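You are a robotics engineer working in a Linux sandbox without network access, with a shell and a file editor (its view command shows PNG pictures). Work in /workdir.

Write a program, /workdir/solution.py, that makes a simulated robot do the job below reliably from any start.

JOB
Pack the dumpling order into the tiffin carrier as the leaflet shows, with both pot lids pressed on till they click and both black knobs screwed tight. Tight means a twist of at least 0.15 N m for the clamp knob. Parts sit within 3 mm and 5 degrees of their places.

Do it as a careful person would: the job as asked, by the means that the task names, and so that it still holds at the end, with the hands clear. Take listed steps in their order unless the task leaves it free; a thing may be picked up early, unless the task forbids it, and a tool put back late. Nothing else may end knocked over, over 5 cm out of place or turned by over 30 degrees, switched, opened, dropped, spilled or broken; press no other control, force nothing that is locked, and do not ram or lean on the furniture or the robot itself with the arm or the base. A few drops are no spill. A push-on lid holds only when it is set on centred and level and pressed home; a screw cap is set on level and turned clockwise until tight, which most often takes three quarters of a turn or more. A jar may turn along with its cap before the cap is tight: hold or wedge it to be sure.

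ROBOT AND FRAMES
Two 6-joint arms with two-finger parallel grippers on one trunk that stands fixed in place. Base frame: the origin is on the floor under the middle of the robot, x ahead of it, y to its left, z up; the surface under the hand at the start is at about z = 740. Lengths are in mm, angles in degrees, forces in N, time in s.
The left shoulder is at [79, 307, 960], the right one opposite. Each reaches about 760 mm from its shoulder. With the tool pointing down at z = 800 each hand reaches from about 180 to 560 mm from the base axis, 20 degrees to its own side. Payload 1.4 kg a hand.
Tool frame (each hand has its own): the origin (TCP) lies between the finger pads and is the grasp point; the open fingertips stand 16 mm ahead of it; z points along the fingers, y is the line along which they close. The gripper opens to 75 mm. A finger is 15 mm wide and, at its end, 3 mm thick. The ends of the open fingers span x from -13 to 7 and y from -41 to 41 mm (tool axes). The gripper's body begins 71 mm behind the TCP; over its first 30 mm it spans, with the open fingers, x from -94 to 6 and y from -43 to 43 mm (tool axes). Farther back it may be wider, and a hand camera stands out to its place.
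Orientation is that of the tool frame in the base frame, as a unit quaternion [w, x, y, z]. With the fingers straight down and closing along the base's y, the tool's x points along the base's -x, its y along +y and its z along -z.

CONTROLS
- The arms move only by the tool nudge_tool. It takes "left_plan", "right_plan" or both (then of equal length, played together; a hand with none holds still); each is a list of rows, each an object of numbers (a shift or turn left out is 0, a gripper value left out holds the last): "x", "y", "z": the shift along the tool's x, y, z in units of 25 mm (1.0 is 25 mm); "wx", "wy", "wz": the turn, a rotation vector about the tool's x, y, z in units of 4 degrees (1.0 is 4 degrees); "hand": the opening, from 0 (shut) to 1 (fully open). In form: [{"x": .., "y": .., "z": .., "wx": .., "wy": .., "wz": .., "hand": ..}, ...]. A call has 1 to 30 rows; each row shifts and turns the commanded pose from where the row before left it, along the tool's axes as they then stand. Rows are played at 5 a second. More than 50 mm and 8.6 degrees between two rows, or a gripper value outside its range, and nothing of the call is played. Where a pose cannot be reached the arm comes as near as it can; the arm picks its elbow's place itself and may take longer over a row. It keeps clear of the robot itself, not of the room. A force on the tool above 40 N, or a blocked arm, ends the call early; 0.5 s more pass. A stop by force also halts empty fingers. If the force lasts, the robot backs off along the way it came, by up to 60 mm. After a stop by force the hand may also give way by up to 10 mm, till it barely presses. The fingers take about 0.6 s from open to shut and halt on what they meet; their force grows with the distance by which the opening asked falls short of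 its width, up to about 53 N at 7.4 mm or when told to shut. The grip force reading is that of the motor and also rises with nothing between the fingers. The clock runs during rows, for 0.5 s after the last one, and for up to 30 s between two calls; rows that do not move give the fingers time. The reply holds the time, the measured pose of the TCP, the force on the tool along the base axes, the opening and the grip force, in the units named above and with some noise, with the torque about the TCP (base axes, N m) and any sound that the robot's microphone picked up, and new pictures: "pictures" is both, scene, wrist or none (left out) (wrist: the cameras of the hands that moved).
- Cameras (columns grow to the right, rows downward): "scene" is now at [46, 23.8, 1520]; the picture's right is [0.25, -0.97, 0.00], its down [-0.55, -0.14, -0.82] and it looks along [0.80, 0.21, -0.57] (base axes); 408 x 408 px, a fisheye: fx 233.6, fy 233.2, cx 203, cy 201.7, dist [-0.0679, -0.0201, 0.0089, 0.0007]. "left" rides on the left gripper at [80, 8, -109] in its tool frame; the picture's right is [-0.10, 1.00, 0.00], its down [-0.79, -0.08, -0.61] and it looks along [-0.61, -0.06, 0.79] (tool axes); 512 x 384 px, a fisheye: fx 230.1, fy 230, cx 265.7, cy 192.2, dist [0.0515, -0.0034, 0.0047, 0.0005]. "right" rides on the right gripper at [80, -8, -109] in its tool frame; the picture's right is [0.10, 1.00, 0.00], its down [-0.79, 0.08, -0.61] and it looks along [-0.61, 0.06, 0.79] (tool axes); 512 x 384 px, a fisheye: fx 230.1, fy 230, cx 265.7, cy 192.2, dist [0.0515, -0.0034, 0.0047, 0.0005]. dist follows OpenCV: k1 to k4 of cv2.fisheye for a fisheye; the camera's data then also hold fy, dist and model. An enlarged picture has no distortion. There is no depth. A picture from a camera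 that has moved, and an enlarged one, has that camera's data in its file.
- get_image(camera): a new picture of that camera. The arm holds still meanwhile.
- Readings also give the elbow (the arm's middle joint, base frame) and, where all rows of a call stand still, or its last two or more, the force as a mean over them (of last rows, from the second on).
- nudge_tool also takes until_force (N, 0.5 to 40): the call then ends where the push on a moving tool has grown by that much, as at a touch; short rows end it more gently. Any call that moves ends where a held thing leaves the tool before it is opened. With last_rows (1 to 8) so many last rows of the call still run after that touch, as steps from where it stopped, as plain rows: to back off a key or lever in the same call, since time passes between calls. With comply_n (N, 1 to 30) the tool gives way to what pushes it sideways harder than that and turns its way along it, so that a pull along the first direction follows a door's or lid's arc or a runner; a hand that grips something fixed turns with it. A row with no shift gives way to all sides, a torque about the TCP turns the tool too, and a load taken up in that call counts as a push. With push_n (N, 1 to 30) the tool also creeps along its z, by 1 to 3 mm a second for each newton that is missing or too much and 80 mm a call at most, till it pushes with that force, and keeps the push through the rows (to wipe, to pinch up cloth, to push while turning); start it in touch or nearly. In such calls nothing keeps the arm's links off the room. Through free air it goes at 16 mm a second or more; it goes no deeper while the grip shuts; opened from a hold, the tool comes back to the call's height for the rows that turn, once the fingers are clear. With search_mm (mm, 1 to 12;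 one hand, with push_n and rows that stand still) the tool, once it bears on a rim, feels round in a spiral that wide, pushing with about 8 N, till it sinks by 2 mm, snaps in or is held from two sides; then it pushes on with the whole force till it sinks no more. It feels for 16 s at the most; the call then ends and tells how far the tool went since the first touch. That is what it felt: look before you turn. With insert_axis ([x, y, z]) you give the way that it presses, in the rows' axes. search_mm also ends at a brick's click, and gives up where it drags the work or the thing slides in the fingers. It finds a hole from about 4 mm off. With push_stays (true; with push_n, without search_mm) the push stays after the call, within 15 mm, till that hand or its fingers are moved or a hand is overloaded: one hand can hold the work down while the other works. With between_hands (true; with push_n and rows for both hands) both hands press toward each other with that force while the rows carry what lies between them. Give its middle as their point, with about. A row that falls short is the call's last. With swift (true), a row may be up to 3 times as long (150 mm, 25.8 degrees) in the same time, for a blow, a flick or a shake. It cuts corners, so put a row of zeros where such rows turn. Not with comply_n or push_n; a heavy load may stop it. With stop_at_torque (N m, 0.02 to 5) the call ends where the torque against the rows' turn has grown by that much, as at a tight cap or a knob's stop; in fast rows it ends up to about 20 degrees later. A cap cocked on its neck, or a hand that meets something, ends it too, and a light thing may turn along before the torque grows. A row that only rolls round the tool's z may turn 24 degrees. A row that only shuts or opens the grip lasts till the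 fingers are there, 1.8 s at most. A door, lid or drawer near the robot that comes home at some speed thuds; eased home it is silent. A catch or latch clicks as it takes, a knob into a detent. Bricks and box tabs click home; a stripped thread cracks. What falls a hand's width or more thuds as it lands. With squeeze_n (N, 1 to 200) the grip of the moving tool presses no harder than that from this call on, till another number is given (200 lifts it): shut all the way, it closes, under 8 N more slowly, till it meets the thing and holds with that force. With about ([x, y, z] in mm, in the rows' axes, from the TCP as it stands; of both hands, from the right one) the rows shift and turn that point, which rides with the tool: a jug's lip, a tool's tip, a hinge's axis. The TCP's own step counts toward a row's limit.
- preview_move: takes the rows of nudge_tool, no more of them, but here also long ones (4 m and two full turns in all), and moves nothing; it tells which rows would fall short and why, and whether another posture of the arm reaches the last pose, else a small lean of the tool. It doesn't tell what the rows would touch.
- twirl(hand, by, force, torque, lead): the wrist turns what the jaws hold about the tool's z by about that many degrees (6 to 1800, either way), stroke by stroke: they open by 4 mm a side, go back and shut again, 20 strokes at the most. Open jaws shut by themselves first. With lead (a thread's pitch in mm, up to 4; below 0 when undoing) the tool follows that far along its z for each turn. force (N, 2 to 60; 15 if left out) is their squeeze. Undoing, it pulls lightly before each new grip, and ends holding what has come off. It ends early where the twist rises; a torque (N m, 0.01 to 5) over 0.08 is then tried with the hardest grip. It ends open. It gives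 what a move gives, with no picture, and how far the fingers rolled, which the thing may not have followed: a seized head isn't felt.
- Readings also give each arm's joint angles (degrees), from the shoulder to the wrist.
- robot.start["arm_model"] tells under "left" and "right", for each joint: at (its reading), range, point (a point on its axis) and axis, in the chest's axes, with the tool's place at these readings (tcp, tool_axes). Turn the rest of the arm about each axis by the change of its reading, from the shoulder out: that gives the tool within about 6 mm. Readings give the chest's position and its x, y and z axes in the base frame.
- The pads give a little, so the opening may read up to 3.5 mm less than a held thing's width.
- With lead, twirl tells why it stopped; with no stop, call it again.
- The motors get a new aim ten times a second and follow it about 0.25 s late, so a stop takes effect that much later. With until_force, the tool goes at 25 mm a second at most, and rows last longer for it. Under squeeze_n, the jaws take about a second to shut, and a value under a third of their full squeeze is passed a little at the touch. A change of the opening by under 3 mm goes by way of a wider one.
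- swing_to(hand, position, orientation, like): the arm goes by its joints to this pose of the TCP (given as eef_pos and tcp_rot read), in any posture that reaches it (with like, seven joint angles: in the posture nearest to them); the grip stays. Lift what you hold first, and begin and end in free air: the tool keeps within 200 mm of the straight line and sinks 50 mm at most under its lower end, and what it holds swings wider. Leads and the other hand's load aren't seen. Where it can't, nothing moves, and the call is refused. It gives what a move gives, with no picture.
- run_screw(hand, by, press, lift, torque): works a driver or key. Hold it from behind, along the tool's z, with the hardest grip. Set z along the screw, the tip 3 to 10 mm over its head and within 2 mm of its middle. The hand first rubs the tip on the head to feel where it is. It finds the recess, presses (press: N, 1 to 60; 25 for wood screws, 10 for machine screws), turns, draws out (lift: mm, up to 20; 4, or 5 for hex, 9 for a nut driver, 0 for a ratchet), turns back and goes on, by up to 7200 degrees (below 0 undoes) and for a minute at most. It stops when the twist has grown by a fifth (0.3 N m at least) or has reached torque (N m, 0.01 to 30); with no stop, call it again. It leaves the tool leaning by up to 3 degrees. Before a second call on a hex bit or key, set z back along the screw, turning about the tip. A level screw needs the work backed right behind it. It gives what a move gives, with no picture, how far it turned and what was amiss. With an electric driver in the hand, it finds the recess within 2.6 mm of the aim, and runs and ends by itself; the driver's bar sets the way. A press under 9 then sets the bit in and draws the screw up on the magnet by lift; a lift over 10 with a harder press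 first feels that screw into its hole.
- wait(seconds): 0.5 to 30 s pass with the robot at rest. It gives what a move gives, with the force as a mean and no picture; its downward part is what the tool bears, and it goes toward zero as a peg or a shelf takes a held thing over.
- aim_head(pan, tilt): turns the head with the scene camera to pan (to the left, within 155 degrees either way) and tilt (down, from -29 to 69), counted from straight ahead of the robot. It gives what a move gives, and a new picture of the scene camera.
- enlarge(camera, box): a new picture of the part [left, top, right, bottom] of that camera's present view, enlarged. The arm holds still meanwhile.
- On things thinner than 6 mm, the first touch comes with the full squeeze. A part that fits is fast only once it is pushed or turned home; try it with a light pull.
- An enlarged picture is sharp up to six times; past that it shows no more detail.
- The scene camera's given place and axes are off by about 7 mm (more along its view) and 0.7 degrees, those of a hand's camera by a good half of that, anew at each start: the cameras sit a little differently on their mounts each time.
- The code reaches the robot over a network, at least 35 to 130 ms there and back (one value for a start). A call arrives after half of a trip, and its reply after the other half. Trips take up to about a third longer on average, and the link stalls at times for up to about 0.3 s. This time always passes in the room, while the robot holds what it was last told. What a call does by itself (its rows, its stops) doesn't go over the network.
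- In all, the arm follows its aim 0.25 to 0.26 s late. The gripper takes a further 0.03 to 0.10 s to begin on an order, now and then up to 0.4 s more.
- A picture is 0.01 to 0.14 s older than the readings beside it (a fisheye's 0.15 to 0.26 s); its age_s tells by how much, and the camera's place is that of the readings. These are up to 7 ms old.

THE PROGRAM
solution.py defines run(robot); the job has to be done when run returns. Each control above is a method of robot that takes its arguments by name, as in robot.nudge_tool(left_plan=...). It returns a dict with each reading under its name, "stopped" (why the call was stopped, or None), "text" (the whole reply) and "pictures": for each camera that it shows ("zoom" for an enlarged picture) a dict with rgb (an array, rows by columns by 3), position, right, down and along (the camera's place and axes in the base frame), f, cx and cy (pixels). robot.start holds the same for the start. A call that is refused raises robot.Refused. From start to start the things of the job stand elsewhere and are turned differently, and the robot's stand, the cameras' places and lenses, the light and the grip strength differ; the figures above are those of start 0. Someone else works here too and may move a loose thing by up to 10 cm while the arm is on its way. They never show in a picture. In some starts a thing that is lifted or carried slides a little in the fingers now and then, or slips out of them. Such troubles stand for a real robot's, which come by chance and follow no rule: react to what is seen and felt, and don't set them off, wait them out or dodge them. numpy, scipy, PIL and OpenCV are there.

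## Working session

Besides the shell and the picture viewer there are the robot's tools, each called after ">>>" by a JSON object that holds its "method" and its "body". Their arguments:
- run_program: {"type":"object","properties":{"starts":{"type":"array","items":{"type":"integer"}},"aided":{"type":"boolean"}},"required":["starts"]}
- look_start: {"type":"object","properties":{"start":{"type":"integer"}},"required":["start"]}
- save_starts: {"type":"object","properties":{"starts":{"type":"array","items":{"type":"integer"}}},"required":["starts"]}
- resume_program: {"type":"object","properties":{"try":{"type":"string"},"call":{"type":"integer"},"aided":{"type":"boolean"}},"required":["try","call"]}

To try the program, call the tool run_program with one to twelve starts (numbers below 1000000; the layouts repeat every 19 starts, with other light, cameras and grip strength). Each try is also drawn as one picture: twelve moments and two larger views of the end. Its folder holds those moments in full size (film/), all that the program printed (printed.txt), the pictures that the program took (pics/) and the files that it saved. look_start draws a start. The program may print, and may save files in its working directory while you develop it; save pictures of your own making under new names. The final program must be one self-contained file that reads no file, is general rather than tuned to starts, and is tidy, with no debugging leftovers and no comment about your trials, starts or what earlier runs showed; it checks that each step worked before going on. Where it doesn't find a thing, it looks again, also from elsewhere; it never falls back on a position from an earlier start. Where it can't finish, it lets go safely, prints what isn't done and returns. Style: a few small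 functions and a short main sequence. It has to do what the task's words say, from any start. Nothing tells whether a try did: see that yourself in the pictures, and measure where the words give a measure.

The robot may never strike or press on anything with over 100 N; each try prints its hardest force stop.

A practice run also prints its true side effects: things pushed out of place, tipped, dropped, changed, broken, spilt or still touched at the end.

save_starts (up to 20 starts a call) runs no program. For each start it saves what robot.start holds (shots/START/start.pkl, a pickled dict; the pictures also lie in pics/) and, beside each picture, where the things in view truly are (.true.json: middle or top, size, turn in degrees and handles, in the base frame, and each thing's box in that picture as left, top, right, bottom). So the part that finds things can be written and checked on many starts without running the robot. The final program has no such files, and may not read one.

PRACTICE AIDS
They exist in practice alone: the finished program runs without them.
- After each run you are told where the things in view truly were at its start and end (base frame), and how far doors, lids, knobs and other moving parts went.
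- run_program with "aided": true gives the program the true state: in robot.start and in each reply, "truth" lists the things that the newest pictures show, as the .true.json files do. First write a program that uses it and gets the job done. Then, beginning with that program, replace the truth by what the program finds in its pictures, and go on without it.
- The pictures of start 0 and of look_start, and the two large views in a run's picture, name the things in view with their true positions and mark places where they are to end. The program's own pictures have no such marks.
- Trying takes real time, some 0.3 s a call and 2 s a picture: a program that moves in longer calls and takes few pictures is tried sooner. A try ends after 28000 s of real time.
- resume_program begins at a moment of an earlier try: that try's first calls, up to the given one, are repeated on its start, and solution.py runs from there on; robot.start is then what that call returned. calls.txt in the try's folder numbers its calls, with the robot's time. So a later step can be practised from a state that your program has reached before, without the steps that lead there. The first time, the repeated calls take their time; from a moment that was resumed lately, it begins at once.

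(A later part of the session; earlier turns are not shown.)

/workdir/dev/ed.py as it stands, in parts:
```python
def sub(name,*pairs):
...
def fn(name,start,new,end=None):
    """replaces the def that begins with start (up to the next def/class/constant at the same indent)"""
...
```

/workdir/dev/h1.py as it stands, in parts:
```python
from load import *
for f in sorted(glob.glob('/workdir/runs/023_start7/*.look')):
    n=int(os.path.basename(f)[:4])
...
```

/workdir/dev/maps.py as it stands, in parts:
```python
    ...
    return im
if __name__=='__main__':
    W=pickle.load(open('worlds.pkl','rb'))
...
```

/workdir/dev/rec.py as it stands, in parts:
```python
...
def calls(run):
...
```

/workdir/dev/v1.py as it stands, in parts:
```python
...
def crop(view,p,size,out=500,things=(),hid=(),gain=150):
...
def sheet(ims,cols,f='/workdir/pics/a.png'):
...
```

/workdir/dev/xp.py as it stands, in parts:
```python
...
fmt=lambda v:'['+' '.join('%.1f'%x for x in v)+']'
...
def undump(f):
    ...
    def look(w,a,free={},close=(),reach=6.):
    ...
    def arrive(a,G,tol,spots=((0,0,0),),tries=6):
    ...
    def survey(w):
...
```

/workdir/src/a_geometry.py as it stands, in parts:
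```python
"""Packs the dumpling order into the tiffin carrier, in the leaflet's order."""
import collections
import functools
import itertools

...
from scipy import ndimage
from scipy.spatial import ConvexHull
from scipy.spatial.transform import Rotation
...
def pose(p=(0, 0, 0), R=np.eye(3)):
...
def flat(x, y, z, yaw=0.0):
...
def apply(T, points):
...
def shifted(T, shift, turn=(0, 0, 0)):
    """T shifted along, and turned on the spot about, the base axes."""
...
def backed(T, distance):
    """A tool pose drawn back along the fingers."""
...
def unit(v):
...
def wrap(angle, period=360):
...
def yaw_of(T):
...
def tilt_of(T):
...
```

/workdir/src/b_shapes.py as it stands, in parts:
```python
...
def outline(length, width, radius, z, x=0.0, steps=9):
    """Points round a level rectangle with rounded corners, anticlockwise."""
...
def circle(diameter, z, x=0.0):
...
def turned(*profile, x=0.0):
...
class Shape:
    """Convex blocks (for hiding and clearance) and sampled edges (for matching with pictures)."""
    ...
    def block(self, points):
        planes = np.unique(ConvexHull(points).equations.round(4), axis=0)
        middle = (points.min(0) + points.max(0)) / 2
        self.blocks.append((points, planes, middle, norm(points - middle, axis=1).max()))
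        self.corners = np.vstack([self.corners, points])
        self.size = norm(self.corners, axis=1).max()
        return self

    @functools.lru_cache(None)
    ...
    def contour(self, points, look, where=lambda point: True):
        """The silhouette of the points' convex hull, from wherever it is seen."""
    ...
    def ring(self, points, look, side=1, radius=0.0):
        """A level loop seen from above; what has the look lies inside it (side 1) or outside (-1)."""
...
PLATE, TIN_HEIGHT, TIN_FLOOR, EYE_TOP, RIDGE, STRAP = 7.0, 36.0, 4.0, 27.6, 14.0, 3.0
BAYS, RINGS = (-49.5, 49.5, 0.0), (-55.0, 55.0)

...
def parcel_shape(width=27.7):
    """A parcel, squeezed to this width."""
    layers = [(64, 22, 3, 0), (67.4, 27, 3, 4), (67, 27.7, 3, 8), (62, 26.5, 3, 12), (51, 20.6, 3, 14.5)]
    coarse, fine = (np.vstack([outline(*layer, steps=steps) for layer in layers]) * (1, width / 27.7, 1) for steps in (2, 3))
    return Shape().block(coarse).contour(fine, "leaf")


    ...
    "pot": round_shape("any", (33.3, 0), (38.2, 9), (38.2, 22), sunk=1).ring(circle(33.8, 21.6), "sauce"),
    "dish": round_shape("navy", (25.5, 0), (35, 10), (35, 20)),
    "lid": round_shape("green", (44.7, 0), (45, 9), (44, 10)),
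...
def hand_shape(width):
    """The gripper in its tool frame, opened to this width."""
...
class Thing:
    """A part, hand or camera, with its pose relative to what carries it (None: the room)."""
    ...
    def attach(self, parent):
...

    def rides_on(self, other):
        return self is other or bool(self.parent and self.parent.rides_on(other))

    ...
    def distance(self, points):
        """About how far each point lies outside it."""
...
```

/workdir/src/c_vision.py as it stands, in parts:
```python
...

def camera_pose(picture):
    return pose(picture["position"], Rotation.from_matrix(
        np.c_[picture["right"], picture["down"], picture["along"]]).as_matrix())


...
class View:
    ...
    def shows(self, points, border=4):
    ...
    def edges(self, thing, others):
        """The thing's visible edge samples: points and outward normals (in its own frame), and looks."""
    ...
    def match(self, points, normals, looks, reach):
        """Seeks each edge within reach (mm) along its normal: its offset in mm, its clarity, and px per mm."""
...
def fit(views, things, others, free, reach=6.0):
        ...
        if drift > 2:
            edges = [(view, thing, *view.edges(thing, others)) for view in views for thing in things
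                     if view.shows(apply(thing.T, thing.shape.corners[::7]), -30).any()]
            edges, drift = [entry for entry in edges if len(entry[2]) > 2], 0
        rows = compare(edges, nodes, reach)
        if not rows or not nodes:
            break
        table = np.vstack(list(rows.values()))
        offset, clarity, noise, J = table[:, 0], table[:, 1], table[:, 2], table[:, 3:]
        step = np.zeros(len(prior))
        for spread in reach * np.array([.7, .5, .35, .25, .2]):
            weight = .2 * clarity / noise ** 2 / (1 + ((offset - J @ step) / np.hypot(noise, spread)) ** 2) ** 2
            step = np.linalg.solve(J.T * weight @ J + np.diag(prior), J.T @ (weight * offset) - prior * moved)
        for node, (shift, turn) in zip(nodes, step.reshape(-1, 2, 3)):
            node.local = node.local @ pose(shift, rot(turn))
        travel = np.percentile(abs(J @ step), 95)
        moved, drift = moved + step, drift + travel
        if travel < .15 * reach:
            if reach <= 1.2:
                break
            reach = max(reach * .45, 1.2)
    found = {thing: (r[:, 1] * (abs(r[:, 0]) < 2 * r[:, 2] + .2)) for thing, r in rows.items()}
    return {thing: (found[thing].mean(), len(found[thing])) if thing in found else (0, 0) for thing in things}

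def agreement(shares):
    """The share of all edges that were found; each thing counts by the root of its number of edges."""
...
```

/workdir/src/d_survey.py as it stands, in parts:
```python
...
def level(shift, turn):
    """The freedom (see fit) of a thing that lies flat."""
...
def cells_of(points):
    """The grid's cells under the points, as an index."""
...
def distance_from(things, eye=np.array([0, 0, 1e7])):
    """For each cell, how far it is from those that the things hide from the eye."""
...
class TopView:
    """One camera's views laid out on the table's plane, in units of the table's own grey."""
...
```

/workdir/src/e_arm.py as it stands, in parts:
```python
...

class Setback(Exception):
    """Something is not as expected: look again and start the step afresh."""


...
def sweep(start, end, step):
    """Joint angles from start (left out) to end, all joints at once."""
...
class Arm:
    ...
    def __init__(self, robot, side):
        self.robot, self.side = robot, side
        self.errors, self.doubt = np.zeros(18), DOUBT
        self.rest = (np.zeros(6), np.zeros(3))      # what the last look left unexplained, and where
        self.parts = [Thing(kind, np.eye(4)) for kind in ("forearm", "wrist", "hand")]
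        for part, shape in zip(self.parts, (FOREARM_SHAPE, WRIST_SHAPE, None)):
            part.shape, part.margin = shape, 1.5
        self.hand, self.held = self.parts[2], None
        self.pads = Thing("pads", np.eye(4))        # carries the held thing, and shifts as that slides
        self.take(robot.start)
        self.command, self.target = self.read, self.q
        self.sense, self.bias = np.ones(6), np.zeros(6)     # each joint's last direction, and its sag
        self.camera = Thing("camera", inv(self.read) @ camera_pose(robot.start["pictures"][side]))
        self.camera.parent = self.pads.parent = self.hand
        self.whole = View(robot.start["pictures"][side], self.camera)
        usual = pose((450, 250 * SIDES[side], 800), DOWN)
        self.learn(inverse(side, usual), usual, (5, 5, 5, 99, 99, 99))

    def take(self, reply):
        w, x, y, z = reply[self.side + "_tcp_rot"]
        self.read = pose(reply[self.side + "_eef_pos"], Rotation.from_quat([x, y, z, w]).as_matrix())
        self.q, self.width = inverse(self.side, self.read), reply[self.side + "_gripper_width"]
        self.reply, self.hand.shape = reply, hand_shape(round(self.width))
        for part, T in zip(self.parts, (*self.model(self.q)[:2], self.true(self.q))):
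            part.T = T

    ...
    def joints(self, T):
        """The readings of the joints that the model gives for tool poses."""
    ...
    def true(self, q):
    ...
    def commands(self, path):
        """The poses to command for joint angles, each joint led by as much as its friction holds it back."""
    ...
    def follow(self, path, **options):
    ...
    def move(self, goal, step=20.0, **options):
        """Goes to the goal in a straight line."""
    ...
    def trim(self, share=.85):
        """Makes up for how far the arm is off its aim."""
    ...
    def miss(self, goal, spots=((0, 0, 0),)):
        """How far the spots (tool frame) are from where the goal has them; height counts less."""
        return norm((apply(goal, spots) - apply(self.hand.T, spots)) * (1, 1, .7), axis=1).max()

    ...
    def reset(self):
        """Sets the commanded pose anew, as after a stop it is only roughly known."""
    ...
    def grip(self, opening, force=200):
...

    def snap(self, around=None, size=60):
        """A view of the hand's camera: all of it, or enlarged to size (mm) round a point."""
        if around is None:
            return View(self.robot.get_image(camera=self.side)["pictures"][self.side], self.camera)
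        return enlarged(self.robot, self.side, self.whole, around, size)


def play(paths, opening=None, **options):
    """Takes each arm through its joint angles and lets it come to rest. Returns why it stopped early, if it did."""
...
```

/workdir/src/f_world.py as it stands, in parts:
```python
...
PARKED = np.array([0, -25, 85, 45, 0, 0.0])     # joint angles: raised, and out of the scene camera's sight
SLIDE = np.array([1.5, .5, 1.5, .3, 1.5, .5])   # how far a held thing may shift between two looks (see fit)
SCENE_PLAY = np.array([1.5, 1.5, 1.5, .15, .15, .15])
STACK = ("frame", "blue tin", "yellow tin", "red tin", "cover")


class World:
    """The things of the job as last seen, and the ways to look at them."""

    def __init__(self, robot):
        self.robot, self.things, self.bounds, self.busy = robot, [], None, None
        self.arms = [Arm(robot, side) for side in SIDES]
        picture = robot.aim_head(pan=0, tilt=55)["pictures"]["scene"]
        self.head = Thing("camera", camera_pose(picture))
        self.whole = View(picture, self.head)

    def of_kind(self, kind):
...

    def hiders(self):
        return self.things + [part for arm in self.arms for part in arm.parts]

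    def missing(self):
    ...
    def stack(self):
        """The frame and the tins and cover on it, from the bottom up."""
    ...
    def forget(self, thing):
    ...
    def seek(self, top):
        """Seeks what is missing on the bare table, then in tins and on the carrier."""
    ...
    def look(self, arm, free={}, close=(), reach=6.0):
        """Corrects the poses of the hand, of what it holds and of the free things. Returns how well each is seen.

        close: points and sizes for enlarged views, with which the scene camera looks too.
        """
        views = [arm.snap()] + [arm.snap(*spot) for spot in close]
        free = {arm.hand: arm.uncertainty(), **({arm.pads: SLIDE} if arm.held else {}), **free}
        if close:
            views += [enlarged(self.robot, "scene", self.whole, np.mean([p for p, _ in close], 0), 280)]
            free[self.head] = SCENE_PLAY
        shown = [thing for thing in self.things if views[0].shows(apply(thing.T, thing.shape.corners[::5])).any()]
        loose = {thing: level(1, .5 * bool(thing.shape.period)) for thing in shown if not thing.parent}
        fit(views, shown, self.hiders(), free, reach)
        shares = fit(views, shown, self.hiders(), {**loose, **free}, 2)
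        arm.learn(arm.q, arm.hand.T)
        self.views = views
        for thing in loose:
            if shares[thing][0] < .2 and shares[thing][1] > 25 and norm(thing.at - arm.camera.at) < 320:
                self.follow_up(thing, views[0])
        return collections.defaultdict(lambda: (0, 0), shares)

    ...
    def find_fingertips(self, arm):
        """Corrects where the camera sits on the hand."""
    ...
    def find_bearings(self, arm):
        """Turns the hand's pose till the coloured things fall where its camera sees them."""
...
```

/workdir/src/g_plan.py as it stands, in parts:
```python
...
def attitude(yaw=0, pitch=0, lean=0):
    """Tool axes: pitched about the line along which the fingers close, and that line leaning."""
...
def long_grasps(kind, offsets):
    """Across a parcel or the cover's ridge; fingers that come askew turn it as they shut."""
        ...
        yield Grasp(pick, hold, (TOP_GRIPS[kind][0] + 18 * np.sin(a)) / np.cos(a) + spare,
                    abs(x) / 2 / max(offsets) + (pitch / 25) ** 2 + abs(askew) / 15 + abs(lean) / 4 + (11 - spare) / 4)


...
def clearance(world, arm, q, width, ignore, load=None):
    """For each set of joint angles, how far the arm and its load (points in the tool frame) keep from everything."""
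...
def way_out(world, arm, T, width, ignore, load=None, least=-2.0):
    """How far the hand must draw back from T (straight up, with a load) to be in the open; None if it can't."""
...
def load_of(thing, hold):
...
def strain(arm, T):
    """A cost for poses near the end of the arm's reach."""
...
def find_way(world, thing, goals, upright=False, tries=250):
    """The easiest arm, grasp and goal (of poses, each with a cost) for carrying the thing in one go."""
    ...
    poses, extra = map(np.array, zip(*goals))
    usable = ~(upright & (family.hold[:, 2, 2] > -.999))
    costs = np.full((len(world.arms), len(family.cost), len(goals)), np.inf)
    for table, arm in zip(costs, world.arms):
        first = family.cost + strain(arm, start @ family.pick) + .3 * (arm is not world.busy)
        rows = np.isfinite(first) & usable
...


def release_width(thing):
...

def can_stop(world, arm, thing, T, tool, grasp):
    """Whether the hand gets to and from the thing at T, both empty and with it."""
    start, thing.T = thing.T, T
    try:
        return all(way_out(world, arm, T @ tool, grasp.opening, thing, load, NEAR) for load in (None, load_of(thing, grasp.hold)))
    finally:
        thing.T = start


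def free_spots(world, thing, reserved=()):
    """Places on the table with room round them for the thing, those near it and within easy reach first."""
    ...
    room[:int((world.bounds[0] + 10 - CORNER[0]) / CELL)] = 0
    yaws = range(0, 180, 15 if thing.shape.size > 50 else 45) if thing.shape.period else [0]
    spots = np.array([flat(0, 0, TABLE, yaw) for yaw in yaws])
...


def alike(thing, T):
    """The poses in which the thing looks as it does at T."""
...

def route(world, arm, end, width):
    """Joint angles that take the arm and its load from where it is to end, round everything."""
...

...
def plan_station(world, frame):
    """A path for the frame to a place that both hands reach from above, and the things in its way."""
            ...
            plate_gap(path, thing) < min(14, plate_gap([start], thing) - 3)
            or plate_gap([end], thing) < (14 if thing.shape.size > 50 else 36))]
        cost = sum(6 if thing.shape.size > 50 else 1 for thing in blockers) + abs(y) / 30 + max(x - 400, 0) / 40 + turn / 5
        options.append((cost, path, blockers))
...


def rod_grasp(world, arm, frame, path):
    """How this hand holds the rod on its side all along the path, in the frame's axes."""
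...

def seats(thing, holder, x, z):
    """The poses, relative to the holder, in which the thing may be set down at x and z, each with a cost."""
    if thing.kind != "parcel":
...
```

```bash
cd /workdir/dev; export OMP_NUM_THREADS=1 OPENBLAS_NUM_THREADS=1; grep -n "dish\|pot\|lid" ../runs/022_start7/log.txt | sed 's/ LOW .*//' | cut -c1-150 | head -50; python3 - <<'E'
from v1 import *
ims=[]
for f in sorted(glob.glob('/workdir/runs/022_start*/*.look')):
    views,things,hid,hand=undump(f); v=views[0]
    p=[t for t in things if t.kind=='dish'][0]
    if not v.shows(p.at[None]).all() or norm(p.at-hand.at)>130: continue
    im=crop(v,apply(p.T,(0,0,10)),110,400,[t for t in things if t.kind in('dish','pot','lid')],hid); cv2.putText(im,f[25:52],(4,16),0,.5,(255,255,255),1); ims.append(im)
print(len(ims)); sheet(ims[2:26:2],4)
E
```

```text
1:== step 10 pot -55.0
2:-- pick pot [372.7 -176.1 740.0 -0.5] right cost 0.0 tilt 0 [0.0 0.0 25.0]
3:[609] reach_for_see 0.77 r [-0.0 0.0 0.9 0.2 0.0 -0.4] | pot 0.99 [-1.4 0.3 0.0 -0.0 0.0 0.0]
5:[612] reach_for_see 0.76 r [-0.7 0.9 0.1 -0.0 -0.1 0.3] | pot 0.97 [0.1 -0.1 0.0 0.0 0.0 -0.0]
12:[628] set_down_see 0.71 r [0.0 -0.2 -0.6 -0.1 -0.1 0.0] | pot 0.98 [1.3 0.5 0.0 -0.0 0.0 -0.0]
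13:-- lies pot [-53.7 0.5 3.0 45.0] world [367.1 55.5 822.0 -44.8]
15:      T sauce pot [375.0, 56.0, 834.0] size [38.0, 38.0, 22.0] yaw -94.0 tilt 0 [823.0, 845.0]
16:      T sauce pot [375.0, -288.0, 751.0] size [38.0, 38.0, 22.0] yaw 28.0 tilt 0 [740.0, 762.0]
17:      T chilli dish [486.0, -310.0, 750.0] size [35.0, 35.0, 20.0] yaw -14.0 tilt 0 [740.0, 760.0]
18:      T sauce pot lid [387.0, -358.0, 745.0] size [45.0, 45.0, 10.0] yaw 90.0 tilt 0 [740.0, 750.0]
19:== step 11 pot 55.0
20:-- pick pot [367.9 -287.9 740.0 0.0] right cost 0.0 tilt 0 [0.0 0.0 25.0]
21:[631] reach_for_see 0.80 r [-1.2 1.0 0.9 -0.0 -0.1 0.2] | pot 0.96 [-0.3 -0.0 0.0 -0.0 0.0 -0.0]
23:[634] reach_for_see 0.76 r [0.1 -0.4 0.1 -0.1 -0.0 0.0] | pot 0.95 [-0.1 -0.0 0.0 -0.0 0.0 0.0]
31:[653] set_down_see 0.73 r [-1.0 1.1 -0.9 0.1 0.0 0.2] | pot 0.99 [0.1 -0.1 0.0 -0.0 -0.0 0.0]
32:-- lies pot [55.1 -0.1 3.0 165.0] world [366.7 -53.6 822.0 75.0]
34:      T sauce pot [375.0, 56.0, 834.0] size [38.0, 38.0, 22.0] yaw -94.0 tilt 0 [823.0, 845.0]
35:      T sauce pot [374.0, -54.0, 834.0] size [38.0, 38.0, 22.0] yaw 103.0 tilt 0 [823.0, 845.0]
36:      T chilli dish [486.0, -310.0, 750.0] size [35.0, 35.0, 20.0] yaw -14.0 tilt 0 [740.0, 760.0]
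37:      T sauce pot lid [387.0, -358.0, 745.0] size [45.0, 45.0, 10.0] yaw 90.0 tilt 0 [740.0, 750.0]
38:== step 9 dish 0
39:-- pick dish [480.0 -309.8 740.0 135.0] right cost 0.0 tilt 0 [0.0 0.0 25.0]
40:[657] reach_for_see 0.94 r [-0.2 2.3 -0.0 -1.1 0.8 -0.1] | dish 0.93 [-0.6 0.5 0.0 0.0 0.0 -0.0]
42:[660] reach_for_see 0.93 r [-0.1 0.2 -0.2 0.0 0.0 -0.1] | dish 0.88 [-0.1 -0.0 0.0 -0.0 -0.0 -0.0]
51:[682] set_down_see 0.69 r [-0.0 -0.1 -0.3 -0.3 0.0 -0.2] | dish 0.41 [-1.9 -0.6 0.0 -0.0 -0.0 -0.0]
52:-- lies dish [-1.9 -0.6 3.0 90.0] world [366.1 3.2 822.0 0.1]
54:      T sauce pot [375.0, 56.0, 834.0] size [38.0, 38.0, 22.0] yaw -94.0 tilt 0 [823.0, 845.0]
55:      T sauce pot [374.0, -54.0, 834.0] size [38.0, 38.0, 22.0] yaw 103.0 tilt 0 [823.0, 845.0]
56:      T chilli dish [374.0, 2.0, 833.0] size [35.0, 35.0, 20.0] yaw -148.0 tilt 0 [823.0, 843.0]
57:      T sauce pot lid [387.0, -358.0, 745.0] size [45.0, 45.0, 10.0] yaw 90.0 tilt 0 [740.0, 750.0]
58:-- pick lid [378.7 -359.2 740.0 -0.0] right cost 0.0 tilt 0 [0.0 0.0 18.0]
59:[685] reach_for_see 0.97 r [-2.7 -0.0 -0.5 -0.1 -1.1 0.0] | lid 1.00 [-0.9 0.1 0.0 -0.0 0.0 0.0]
61:[688] reach_for_see 0.99 r [-0.2 0.3 0.6 0.0 -0.1 0.0] | lid 0.98 [-0.1 0.0 -0.0 -0.0 0.0 0.0]
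66:[704] align_check_held 0.70 r [-0.7 0.8 -0.1 0.1 -0.1 -0.2] | pads 0.75 [-2.2 0.4 -0.7 0.1 3.5 -0.0]
68:[712] align_check_held 0.67 r [0.2 0.2 0.1 -0.0 0.1 0.0] | pads 0.70 [-2.0 0.4 -1.1 0.1 4.0 -0.0]
70:      T sauce pot [375.0, 56.0, 834.0] size [38.0, 38.0, 22.0] yaw -94.0 tilt 0 [823.0, 845.0]
71:      T sauce pot [374.0, -54.0, 834.0] size [38.0, 38.0, 22.0] yaw 103.0 tilt 0 [823.0, 845.0]
72:      T sauce pot lid [374.0, 56.0, 855.0] size [45.0, 45.0, 10.0] yaw -29.0 tilt 0 [850.0, 861.0]
73:[715] lid_check_held 0.68 r [-0.4 0.0 0.7 -0.1 0.2 -0.0] | pads 0.52 [-2.0 -0.3 -0.8 0.2 4.2 -0.0]
74:    lid h8 [715] hand [365.6 57.2 860.5] F [-0.7, -0.3, 1.3] M [0.03, 0.02, 0.0] w 44.2 [-53.4 -0.4 24.4] tilt 0.5
75:      T sauce pot lid [374.0, 55.0, 849.0] size [45.0, 45.0, 10.0] yaw -29.0 tilt 1 [843.0, 854.0]
77:[718] lid_check_held 0.68 r [-0.2 0.1 0.0 -0.0 0.0 0.2] | pads 0.59 [-2.1 -0.5 -0.8 0.3 4.3 -0.0]
78:    lid h5 [718] hand [366.2 57.8 856.3] F [0.6, 0.1, -0.8] M [-0.01, 0.0, 0.02] w 44.2 [-53.8 0.3 20.2] tilt 0.2
79:      T sauce pot lid [375.0, 56.0, 844.0] size [45.0, 45.0, 10.0] yaw -29.0 tilt 1 [839.0, 850.0]
80:[721] lid_check_held 0.67 r [-0.1 0.0 0.2 -0.0 -0.2 -0.0] | pads 0.61 [-2.1 -0.5 -0.9 0.3 4.6 -0.0]
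81:    lid h2 [721] hand [366.5 58.3 855.9] F [0.6, 0.9, 2.6] M [0.02, 0.04, 0.0] w 44.2 [-54.3 0.7 20.0] tilt 0.5
82:      T sauce pot lid [376.0, 56.0, 844.0] size [45.0, 45.0, 10.0] yaw -29.0 tilt 1 [839.0, 849.0]
83:[724] lid_check_held 0.68 r [-0.1 -0.2 0.0 0.1 0.1 -0.1] | pads 0.62 [-2.2 -0.6 -0.8 0.3 4.8 -0.0]
84:    lid h-1 [724] hand [366.2 58.4 855.9] F [0.1, -0.6, 2.0] M [0.01, 0.01, 0.01] w 44.2 [-54.4 0.6 19.9] tilt 0.8
85:      T sauce pot lid [376.0, 56.0, 844.0] size [45.0, 45.0, 10.0] yaw -29.0 tilt 1 [839.0, 849.0]
39
```

View /workdir/pics/a.png

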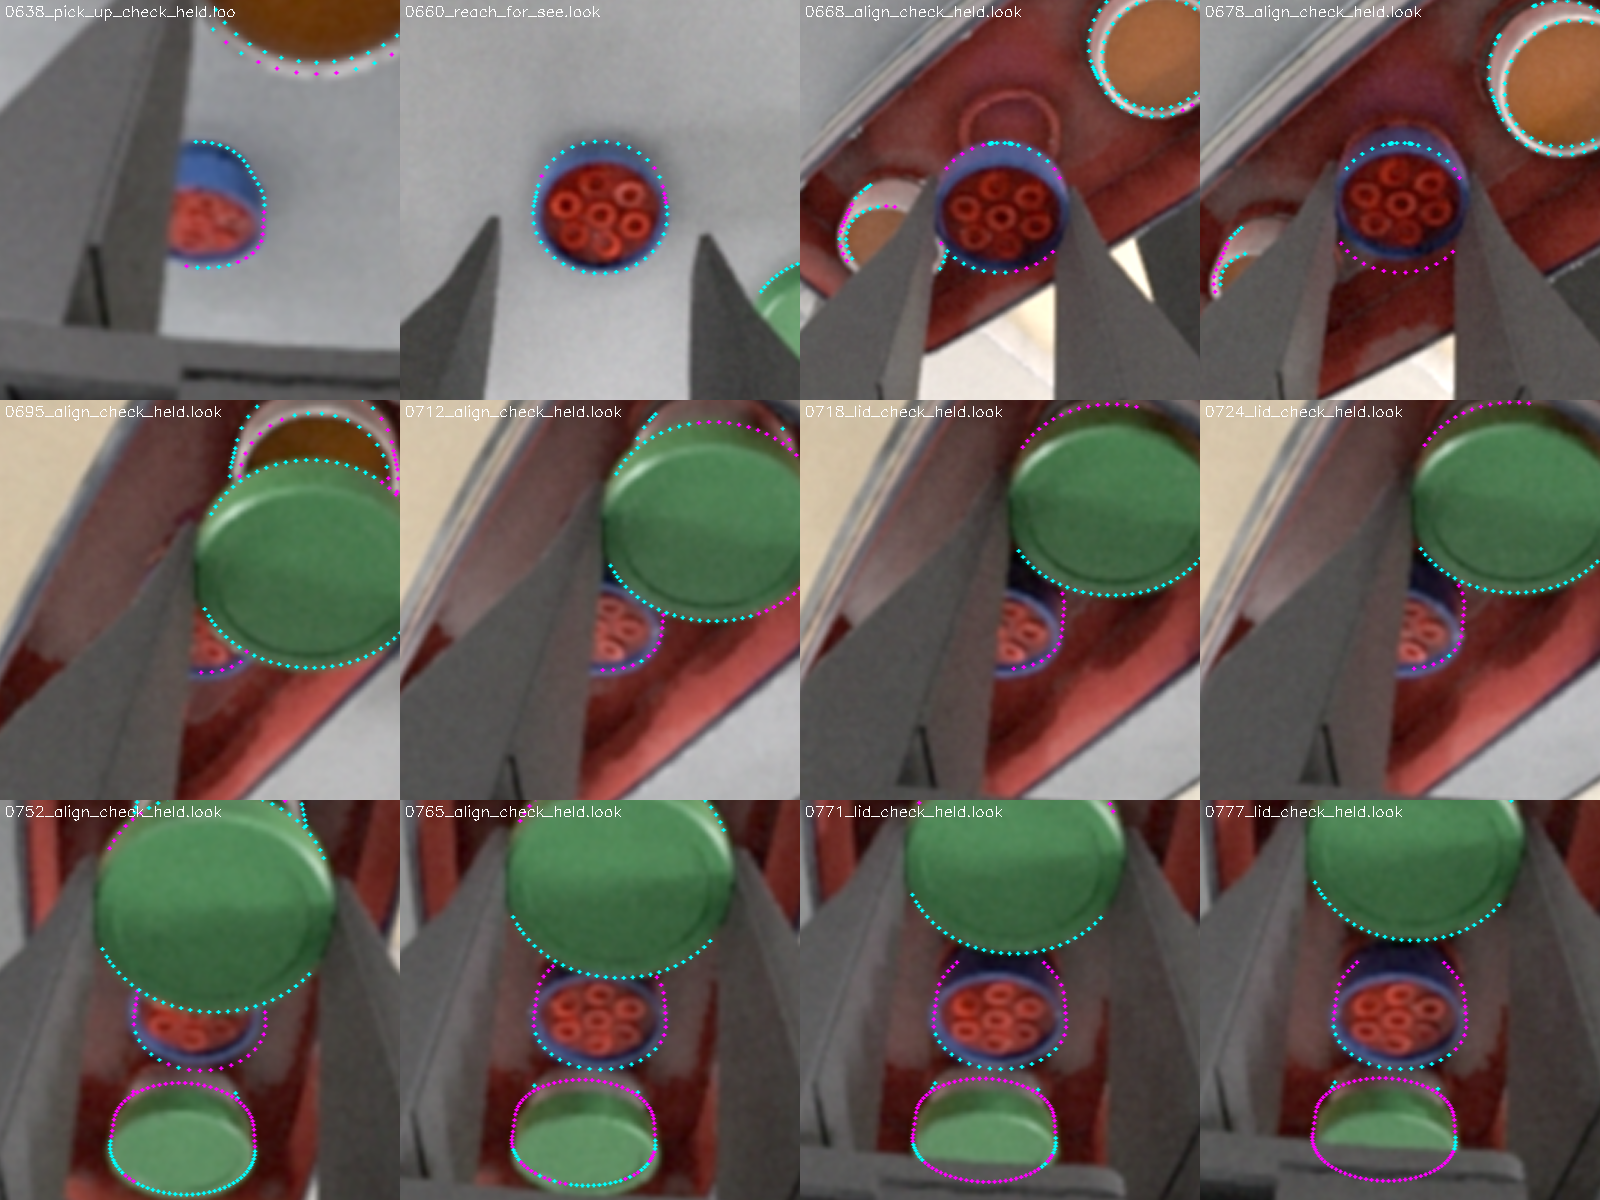

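```bash
cd /workdir/dev; export OMP_NUM_THREADS=1 OPENBLAS_NUM_THREADS=1; python3 - <<'E'
from load import *
for c in calls('023_start7'):
    if c[3].get('heard') or c[1]=='twirl': print(c[0],c[1],{k:v for k,v in c[2].items() if 'plan' not in k},{k:v for k,v in c[3].items() if not k.startswith(('left','right','chest','head ','text','truth'))})
out=[]
sh=Shape(0).block(turned((25,0),(35,10),(35,18))[::3]).ring(circle(31,19.3),'red')
for f in sorted(glob.glob('/workdir/runs/02[12]*/*.look')):
    views,things,hid,hand=undump(f); v=views[0]
    for p in things:
        if p.kind=='dish' and not p.par and norm(p.at-v.camera.at)<220 and v.shows(apply(p.T,p.shape.corners),15).all():
            s,n=fit([v],[p],hid,{p:level(3,0)},3)[p]
            if s<.8 or n<50: continue
            e=apply(inv(p.T),v.camera.at); d=unit(e[:2]); p.shape=sh
            P,N,L=v.edges(p,hid); off,cl,sc=v.match(apply(p.T,P),N@p.T[:3,:3].T,L,3); c=unit(P[:,:2])@d
            md=lambda m:np.median(off[m&(cl>.5)]) if (m&(cl>.5)).sum()>2 else np.nan
            out.append((norm(e[:2])/e[2],md(c>.7),md(abs(c)<.4),md(c<-.7),(cl>.5).mean()))
print(np.array(sorted(out)))
E
```

```text
792 nudge_tool {} {'stopped': None, 'time': 1290.0, 'heard': 'snap', 'stops so far': '1, the hardest at 40 N'}
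1047 twirl {'hand': 'right', 'by': 270, 'force': 15, 'torque': 0.2, 'lead': 1.0} {'stopped': None, 'time': 1649.3, 'stops so far': '1, the hardest at 40 N', 'fingers rolled': 270.0, 'strokes': 3}
1052 twirl {'hand': 'right', 'by': 270, 'force': 15, 'torque': 0.2, 'lead': 1.0} {'stopped': None, 'time': 1672.2, 'stops so far': '1, the hardest at 40 N', 'fingers rolled': 270.0, 'strokes': 3}
1057 twirl {'hand': 'right', 'by': 720, 'force': 15, 'torque': 0.2, 'lead': 1.0} {'stopped': None, 'time': 1727.8, 'stops so far': '1, the hardest at 40 N', 'fingers rolled': 720.0, 'strokes': 5}
1062 twirl {'hand': 'right', 'by': 720, 'force': 15, 'torque': 0.2, 'lead': 1.0} {'stopped': None, 'time': 1783.0, 'stops so far': '1, the hardest at 40 N', 'fingers rolled': 720.0, 'strokes': 5}
1067 twirl {'hand': 'right', 'by': 720, 'force': 15, 'torque': 0.2, 'lead': 1.0} {'stopped': None, 'time': 1877.0, 'stops so far': '1, the hardest at 40 N', 'fingers rolled': 700.0, 'strokes': 6}
1072 twirl {'hand': 'right', 'by': 720, 'force': 15, 'torque': 0.2, 'lead': 1.0} {'stopped': 'the twist at the wrist rose to the torque asked for', 'time': 1903.1, 'stops so far': '1, the hardest at 40 N', 'fingers rolled': 18.0, 'strokes': 2}
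[[ 0.75 -0.07 -0.12 -1.18  1.  ]
 [ 0.82 -0.14 -0.3  -1.77  1.  ]
 [ 0.82 -0.29 -0.2  -1.63  1.  ]]
```

```bash
cd /workdir; cp -r src src_bak3; cd dev; python3 - <<'E'
from ed import *
sub('a','import collections\n','import collections\nimport contextlib\n','from scipy.spatial import ConvexHull','from scipy.linalg import block_diag\nfrom scipy.spatial import ConvexHull')
sub('b','''        self.size = norm(self.corners, axis=1).max()
''','''        self.size = norm(self.corners, axis=1).max()
        self.big = self.size > 50
''',
'''    return Shape().block(coarse).contour(fine, "leaf")''','''    string = outline(3.4, 16, 0, 16, steps=1)
    return Shape().block(coarse).contour(fine, "leaf").ring(string, "light")''',
'''(35, 10), (35, 20)),''','''(35, 10), (35, 20), sunk=2.5).ring(circle(30.2, 18.2), "red"),''',
'''    def rides_on(self, other):''','''    @contextlib.contextmanager
    def supposed(self, T):
        """Has it at T for the time being."""
        local, self.T = self.local, T
        try:
            yield
        finally:
            self.local = local

    def rides_on(self, other):''')
sub('c','''        offset, clarity, noise, J = table[:, 0], table[:, 1], table[:, 2], table[:, 3:]
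        step = np.zeros(len(prior))
''','''        offset, clarity, noise = table[:, :3].T
        J = np.c_[table[:, 3:], block_diag(*(np.ones((len(r), 1)) for r in rows.values()))]
        stiffness = np.diag(np.r_[prior, [SWELL ** -2] * len(rows)])
        pull, step = np.r_[prior * moved, [0] * len(rows)], np.zeros(J.shape[1])
''','''J.T * weight @ J + np.diag(prior), J.T @ (weight * offset) - prior * moved)
''','''J.T * weight @ J + stiffness, J.T @ (weight * offset) - pull)
        step = step[:len(prior)]
''','''np.percentile(abs(J @ step), 95)''','''np.percentile(abs(table[:, 3:] @ step), 95)''',
'''def camera_pose(picture):''','''SWELL = 0.3     # how much bigger or smaller than its shape a thing may look, all round


def camera_pose(picture):''')
sub('e','''        self.hand, self.held = self.parts[2], None
''','''        self.hand, self.held, self.clicked = self.parts[2], None, False
''','''        self.reply, self.hand.shape = reply, hand_shape(round(self.width))
''','''        self.reply, self.hand.shape = reply, hand_shape(round(self.width))
        self.clicked |= "snap" in str(reply.get("heard"))
''','''* (1, 1, .7), axis=1)''','''* (1, 1, .55), axis=1)''','tries=6','tries=4',
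'''    def snap(self, around''','''    def twirl(self, angle):
        """Screws down the knob between the fingers. Returns how far it rolled, and whether the knob came tight."""
        reply = self.robot.twirl(hand=self.side, by=angle, force=15, torque=TWIST, lead=LEAD)
        self.take(reply)
        self.command = self.commands([self.q])[0]
        return reply.get("fingers rolled", 0), "torque" in str(reply["stopped"])

    def snap(self, around''',
'''

class Setback''','''TWIST, LEAD = 0.2, 1.0      # a knob's torque (N m) and thread pitch


class Setback''')
sub('f','''SLIDE = np.array([1.5, .5, 1.5, .3, 1.5, .5])   # how far a held thing may shift between two looks (see fit)
''','','''"red tin", "cover")

''','''"red tin", "cover")


def slide(thing, across=.25, down=1.5):
    """The freedom (see fit) of a held thing. How far away a small one is can't be seen, so one way must be known."""
    most = max(across, down)
    return np.array([most, .5, most, .3, most, .5] if thing.shape.big else [across, .35, down, .3, .7 * most, .5])

''','{arm.pads: SLIDE}','{arm.pads: slide(arm.held)}',
'''        self.arms = [Arm''','''        self.packed = {}        # the thing that each finished step has put in place
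        self.arms = [Arm''',
'''    def hiders(self):''','''    def loose(self, kind):
        return [thing for thing in self.of_kind(kind) if thing not in self.packed.values()]

    def hiders(self):''')
sub('g','''abs(x) / 2 / max(offsets) +''','''abs(x) / 14 / (1 + 7 * (kind == "cover")) +''',
'''    usable = ~(upright & (family.hold[:, 2, 2] > -.999))
''','''    usable = ~(upright & (family.hold[:, 2, 2] > -.999))
    if thing.parent:
        usable &= abs(family.pick - family.hold).max((1, 2)) < 1e-6
''','15 if thing.shape.size > 50 else 45','15 if thing.shape.big else 45',
'(14 if thing.shape.size > 50 else 36)','(14 if thing.shape.big else 36)','6 if thing.shape.size > 50 else 1','6 if thing.shape.big else 1')
fn('g','def can_stop(','''def can_stop(world, arm, thing, T, tool, grasp):
    """Whether the hand gets to and from the thing at T, both empty and with it."""
    with thing.supposed(T):
        return all(way_out(world, arm, T @ tool, grasp.opening, thing, load, NEAR)
                   for load in (None, load_of(thing, grasp.hold)))
''')
sub('g','''def route(world''','''def rake_strokes(thing):
    """Tool poses with the shut fingers hooked over the thing's far side, each with the way to pull and a cost."""
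    cloud = thing.shape.cloud(4) @ thing.T[:3, :3].T
    for heading, tilt, roll, aside in itertools.product(range(-50, 51, 10), (40, 46, 52, 57), (-90, 90), range(-60, 61, 15)):
        axes = rot(0, 0, heading)
        ahead, across, up = (cloud @ axes).T
        caught = (abs(across - aside) < 3) & (up > 8)
        if caught.any():
            hook = (ahead + (up - 2) * np.tan(np.radians(tilt + 8)))[(abs(across - aside) < 9) & (up > 8)].max() + 4
            R = attitude(heading, tilt) @ rot(0, 0, roll)
            tip = thing.at + axes @ (hook, aside, 2 + 3 * np.sin(np.radians(tilt)))
            askew = abs(wrap(heading - yaw_of(thing.T), 90)) * bool(thing.shape.period)
            yield backed(pose(tip, R), 16), -axes[:, 0], 3 * abs(aside) / thing.shape.size + askew / 20 + tilt / 20


def find_rake(world, thing):
    """The arm, its pose and its stroke for raking the thing nearer; None if there is none."""
    room = distance_from([other for other in world.things if other is not thing])
    cloud, options = apply(thing.T, thing.shape.cloud(12)), []
    for (tool, way, cost), length in itertools.product(rake_strokes(thing), (130, 95, 65, 40)):
        swept = cloud + np.arange(20, length + 15, 10)[:, None, None] * way
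        if room[cells_of(swept)].min() > 10:
            options.append((tool, length * way, cost - length / 40))
    if options:
        tools, strokes, costs = map(np.array, zip(*options))
        costs = np.array([costs + strain(arm, tools) + strain(arm, shifted(tools, strokes)) for arm in world.arms])
        for a, k in zip(*np.unravel_index(costs.argsort(None)[:min(200, np.isfinite(costs).sum())], costs.shape)):
            arm, path = world.arms[a], shifted(tools[k], np.linspace(0, strokes[k], 8))
            if (clearance(world, arm, arm.joints(path), 0, thing).min() > NEAR
                    and clearance(world, arm, arm.joints(path[:1]), 0, None)[0] > -1.5):
                return arm, tools[k], strokes[k]


def route(world''')
E
cat > ../src/h_moves.py <<'E'
# ---------------------------------------------------------------- picking up and setting down

# For each kind: the squeeze, and the width of what lies between the fingers.
GRIPS = {"parcel": (3, 23.5), "pot": (25, 38), "dish": (25, 35), "lid": (30, 45), "knob": (40, 25.7),
         "cover": (50, 23), "handle": (50, 14.4)}
TIN_GRIP = (200, 2.8)
ROOM = Thing("room", np.eye(4))


def expect(condition, trouble):
    if not condition:
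        raise Setback(trouble)


def go(arm, goal, step=20.0, **options):
    stopped = arm.move(goal, step, **options)
    expect(not stopped and arm.miss(goal) < 35, stopped or "the %s hand is blocked" % arm.side)


def park(world, arm):
    if abs(arm.target - PARKED).max() > 5:
        stopped = arm.follow(route(world, arm, PARKED, arm.width))
        expect(not stopped, stopped)


def travel(world, arm, goal, opening=None):
    stopped = arm.follow(route(world, arm, arm.aim(goal), opening or arm.width), opening=opening)
    expect(not stopped, stopped)


def use(world, arm):
    """Gets the other arm out of this one's way."""
    for other in world.arms:
        if other is not arm:
            park(world, other)
    world.busy = arm


def back_off(world, arm, thing):
    go(arm, backed(arm.hand.T, way_out(world, arm, arm.hand.T, arm.width, thing) or 56), 9)


def see(world, arm, thing, shift):
    """Looks at a thing that may be off by about shift: along the rod that it is on, or else lying flat."""
    freedom = level(shift, shift * 30 / thing.shape.size * bool(thing.shape.period))
    if thing.parent and thing.parent.kind == "frame":
        freedom = np.array([0, 0, shift, 0, 0, 0])
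    share, seen = world.look(arm, {thing: freedom}, reach=max(6, 1.6 * shift))[thing]
    expect(share > (.25 if thing.parent else .4) and seen > 8, "the %s is not where it was" % thing.kind)


def reach_for(world, arm, thing, tool, opening):
    """Brings the open fingers round the thing, to the pose tool in its frame."""
    back = way_out(world, arm, thing.T @ tool, opening, thing)
    expect(back, "no room for the hand at the %s" % thing.kind)
    travel(world, arm, backed(thing.T @ tool, back), opening)
    see(world, arm, thing, 4)
    arm.arrive(backed(thing.T @ tool, 26), 1.5)
    see(world, arm, thing, 1.5)
    go(arm, thing.T @ tool, 7)
    if 1.4 < arm.miss(thing.T @ tool) < 5:
        arm.trim(.6)
        arm.arrive(thing.T @ tool, 1.4, tries=2)
    expect(arm.miss(thing.T @ tool) < 4, "the hand can't get to the %s" % thing.kind)


def pick_up(world, arm, thing, grasp):
    use(world, arm)
    reach_for(world, arm, thing, grasp.pick, grasp.opening)
    tool, (force, width) = thing.T @ grasp.pick, GRIPS.get(thing.kind, TIN_GRIP)
    up = way_out(world, arm, tool, grasp.opening, thing, load_of(thing, grasp.hold)) or 40
    plumb = pose(R=rot(0, np.degrees(np.arctan2(-grasp.hold[2, 0], -grasp.hold[2, 2])), 0))
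    arm.pads.local = pose(apply(inv(arm.hand.T), tool[:3, 3]) * (1, 0, 1)) @ plumb
    arm.grip(0, force)
    expect(max(width - 5, 1.2) < arm.width < width + 4, "the fingers missed the %s" % thing.kind)
    arm.held, thing.parent, thing.local = thing, arm.pads, inv(grasp.hold @ plumb)
    if thing.kind == "parcel":
        thing.shape = parcel_shape(arm.width + .5)
    go(arm, shifted(tool, up * UP), 10)
    arm.trim()
    check_held(world, arm, 3, .8)


def check_held(world, arm, across=.25, down=1.5, close=()):
    """Measures how the thing lies in the fingers; it may have moved so far across and down."""
    thing = arm.held
    shares = world.look(arm, {arm.pads: slide(thing, across, down)}, close, 3 + 1.7 * max(across, down))
    expect(shares[thing][0] > .35, "the %s has slipped" % thing.kind)
    return shares


def holding_at(arm, T):
    """The tool's pose at which what it holds is at T."""
    return T @ inv(arm.held.T) @ arm.hand.T


def clearance_over(world, arm, T, least=-2.0):
    """How far above T the held thing is in the open; None if the hand can't lift it there."""
    tool = holding_at(arm, T)
    return way_out(world, arm, tool, release_width(arm.held), arm.held, load_of(arm.held, inv(T) @ tool), least)


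def easiest_seat(world, arm, holder, options):
    """Of poses in the holder's frame, each with a cost, the easiest for the thing as it lies in the hand."""
    poses, costs = map(np.array, zip(*options))
    costs = costs + strain(arm, holding_at(arm, holder.T @ poses))
    for least, k in itertools.product((NEAR, 0, -2), costs.argsort()[:min(80, np.isfinite(costs).sum())]):
        if clearance_over(world, arm, holder.T @ poses[k], least):
            return poses[k]
    raise Setback("no room to set the %s down" % arm.held.kind)


def bring(world, arm, goal):
    """Carries the held thing to the open air over its goal."""
    travel(world, arm, holding_at(arm, shifted(goal, (clearance_over(world, arm, goal) or 60) * UP)))


def align(world, arm, holder, seat, height, tolerance, close=False):
    """Holds the thing over its seat (a pose in the holder's frame), by eye."""
    thing = arm.held
    ends = [(x, 0, 0) for x in (-1, 1)] * np.array(thing.shape.corners[:, 0].max() * .9 * bool(thing.shape.period))
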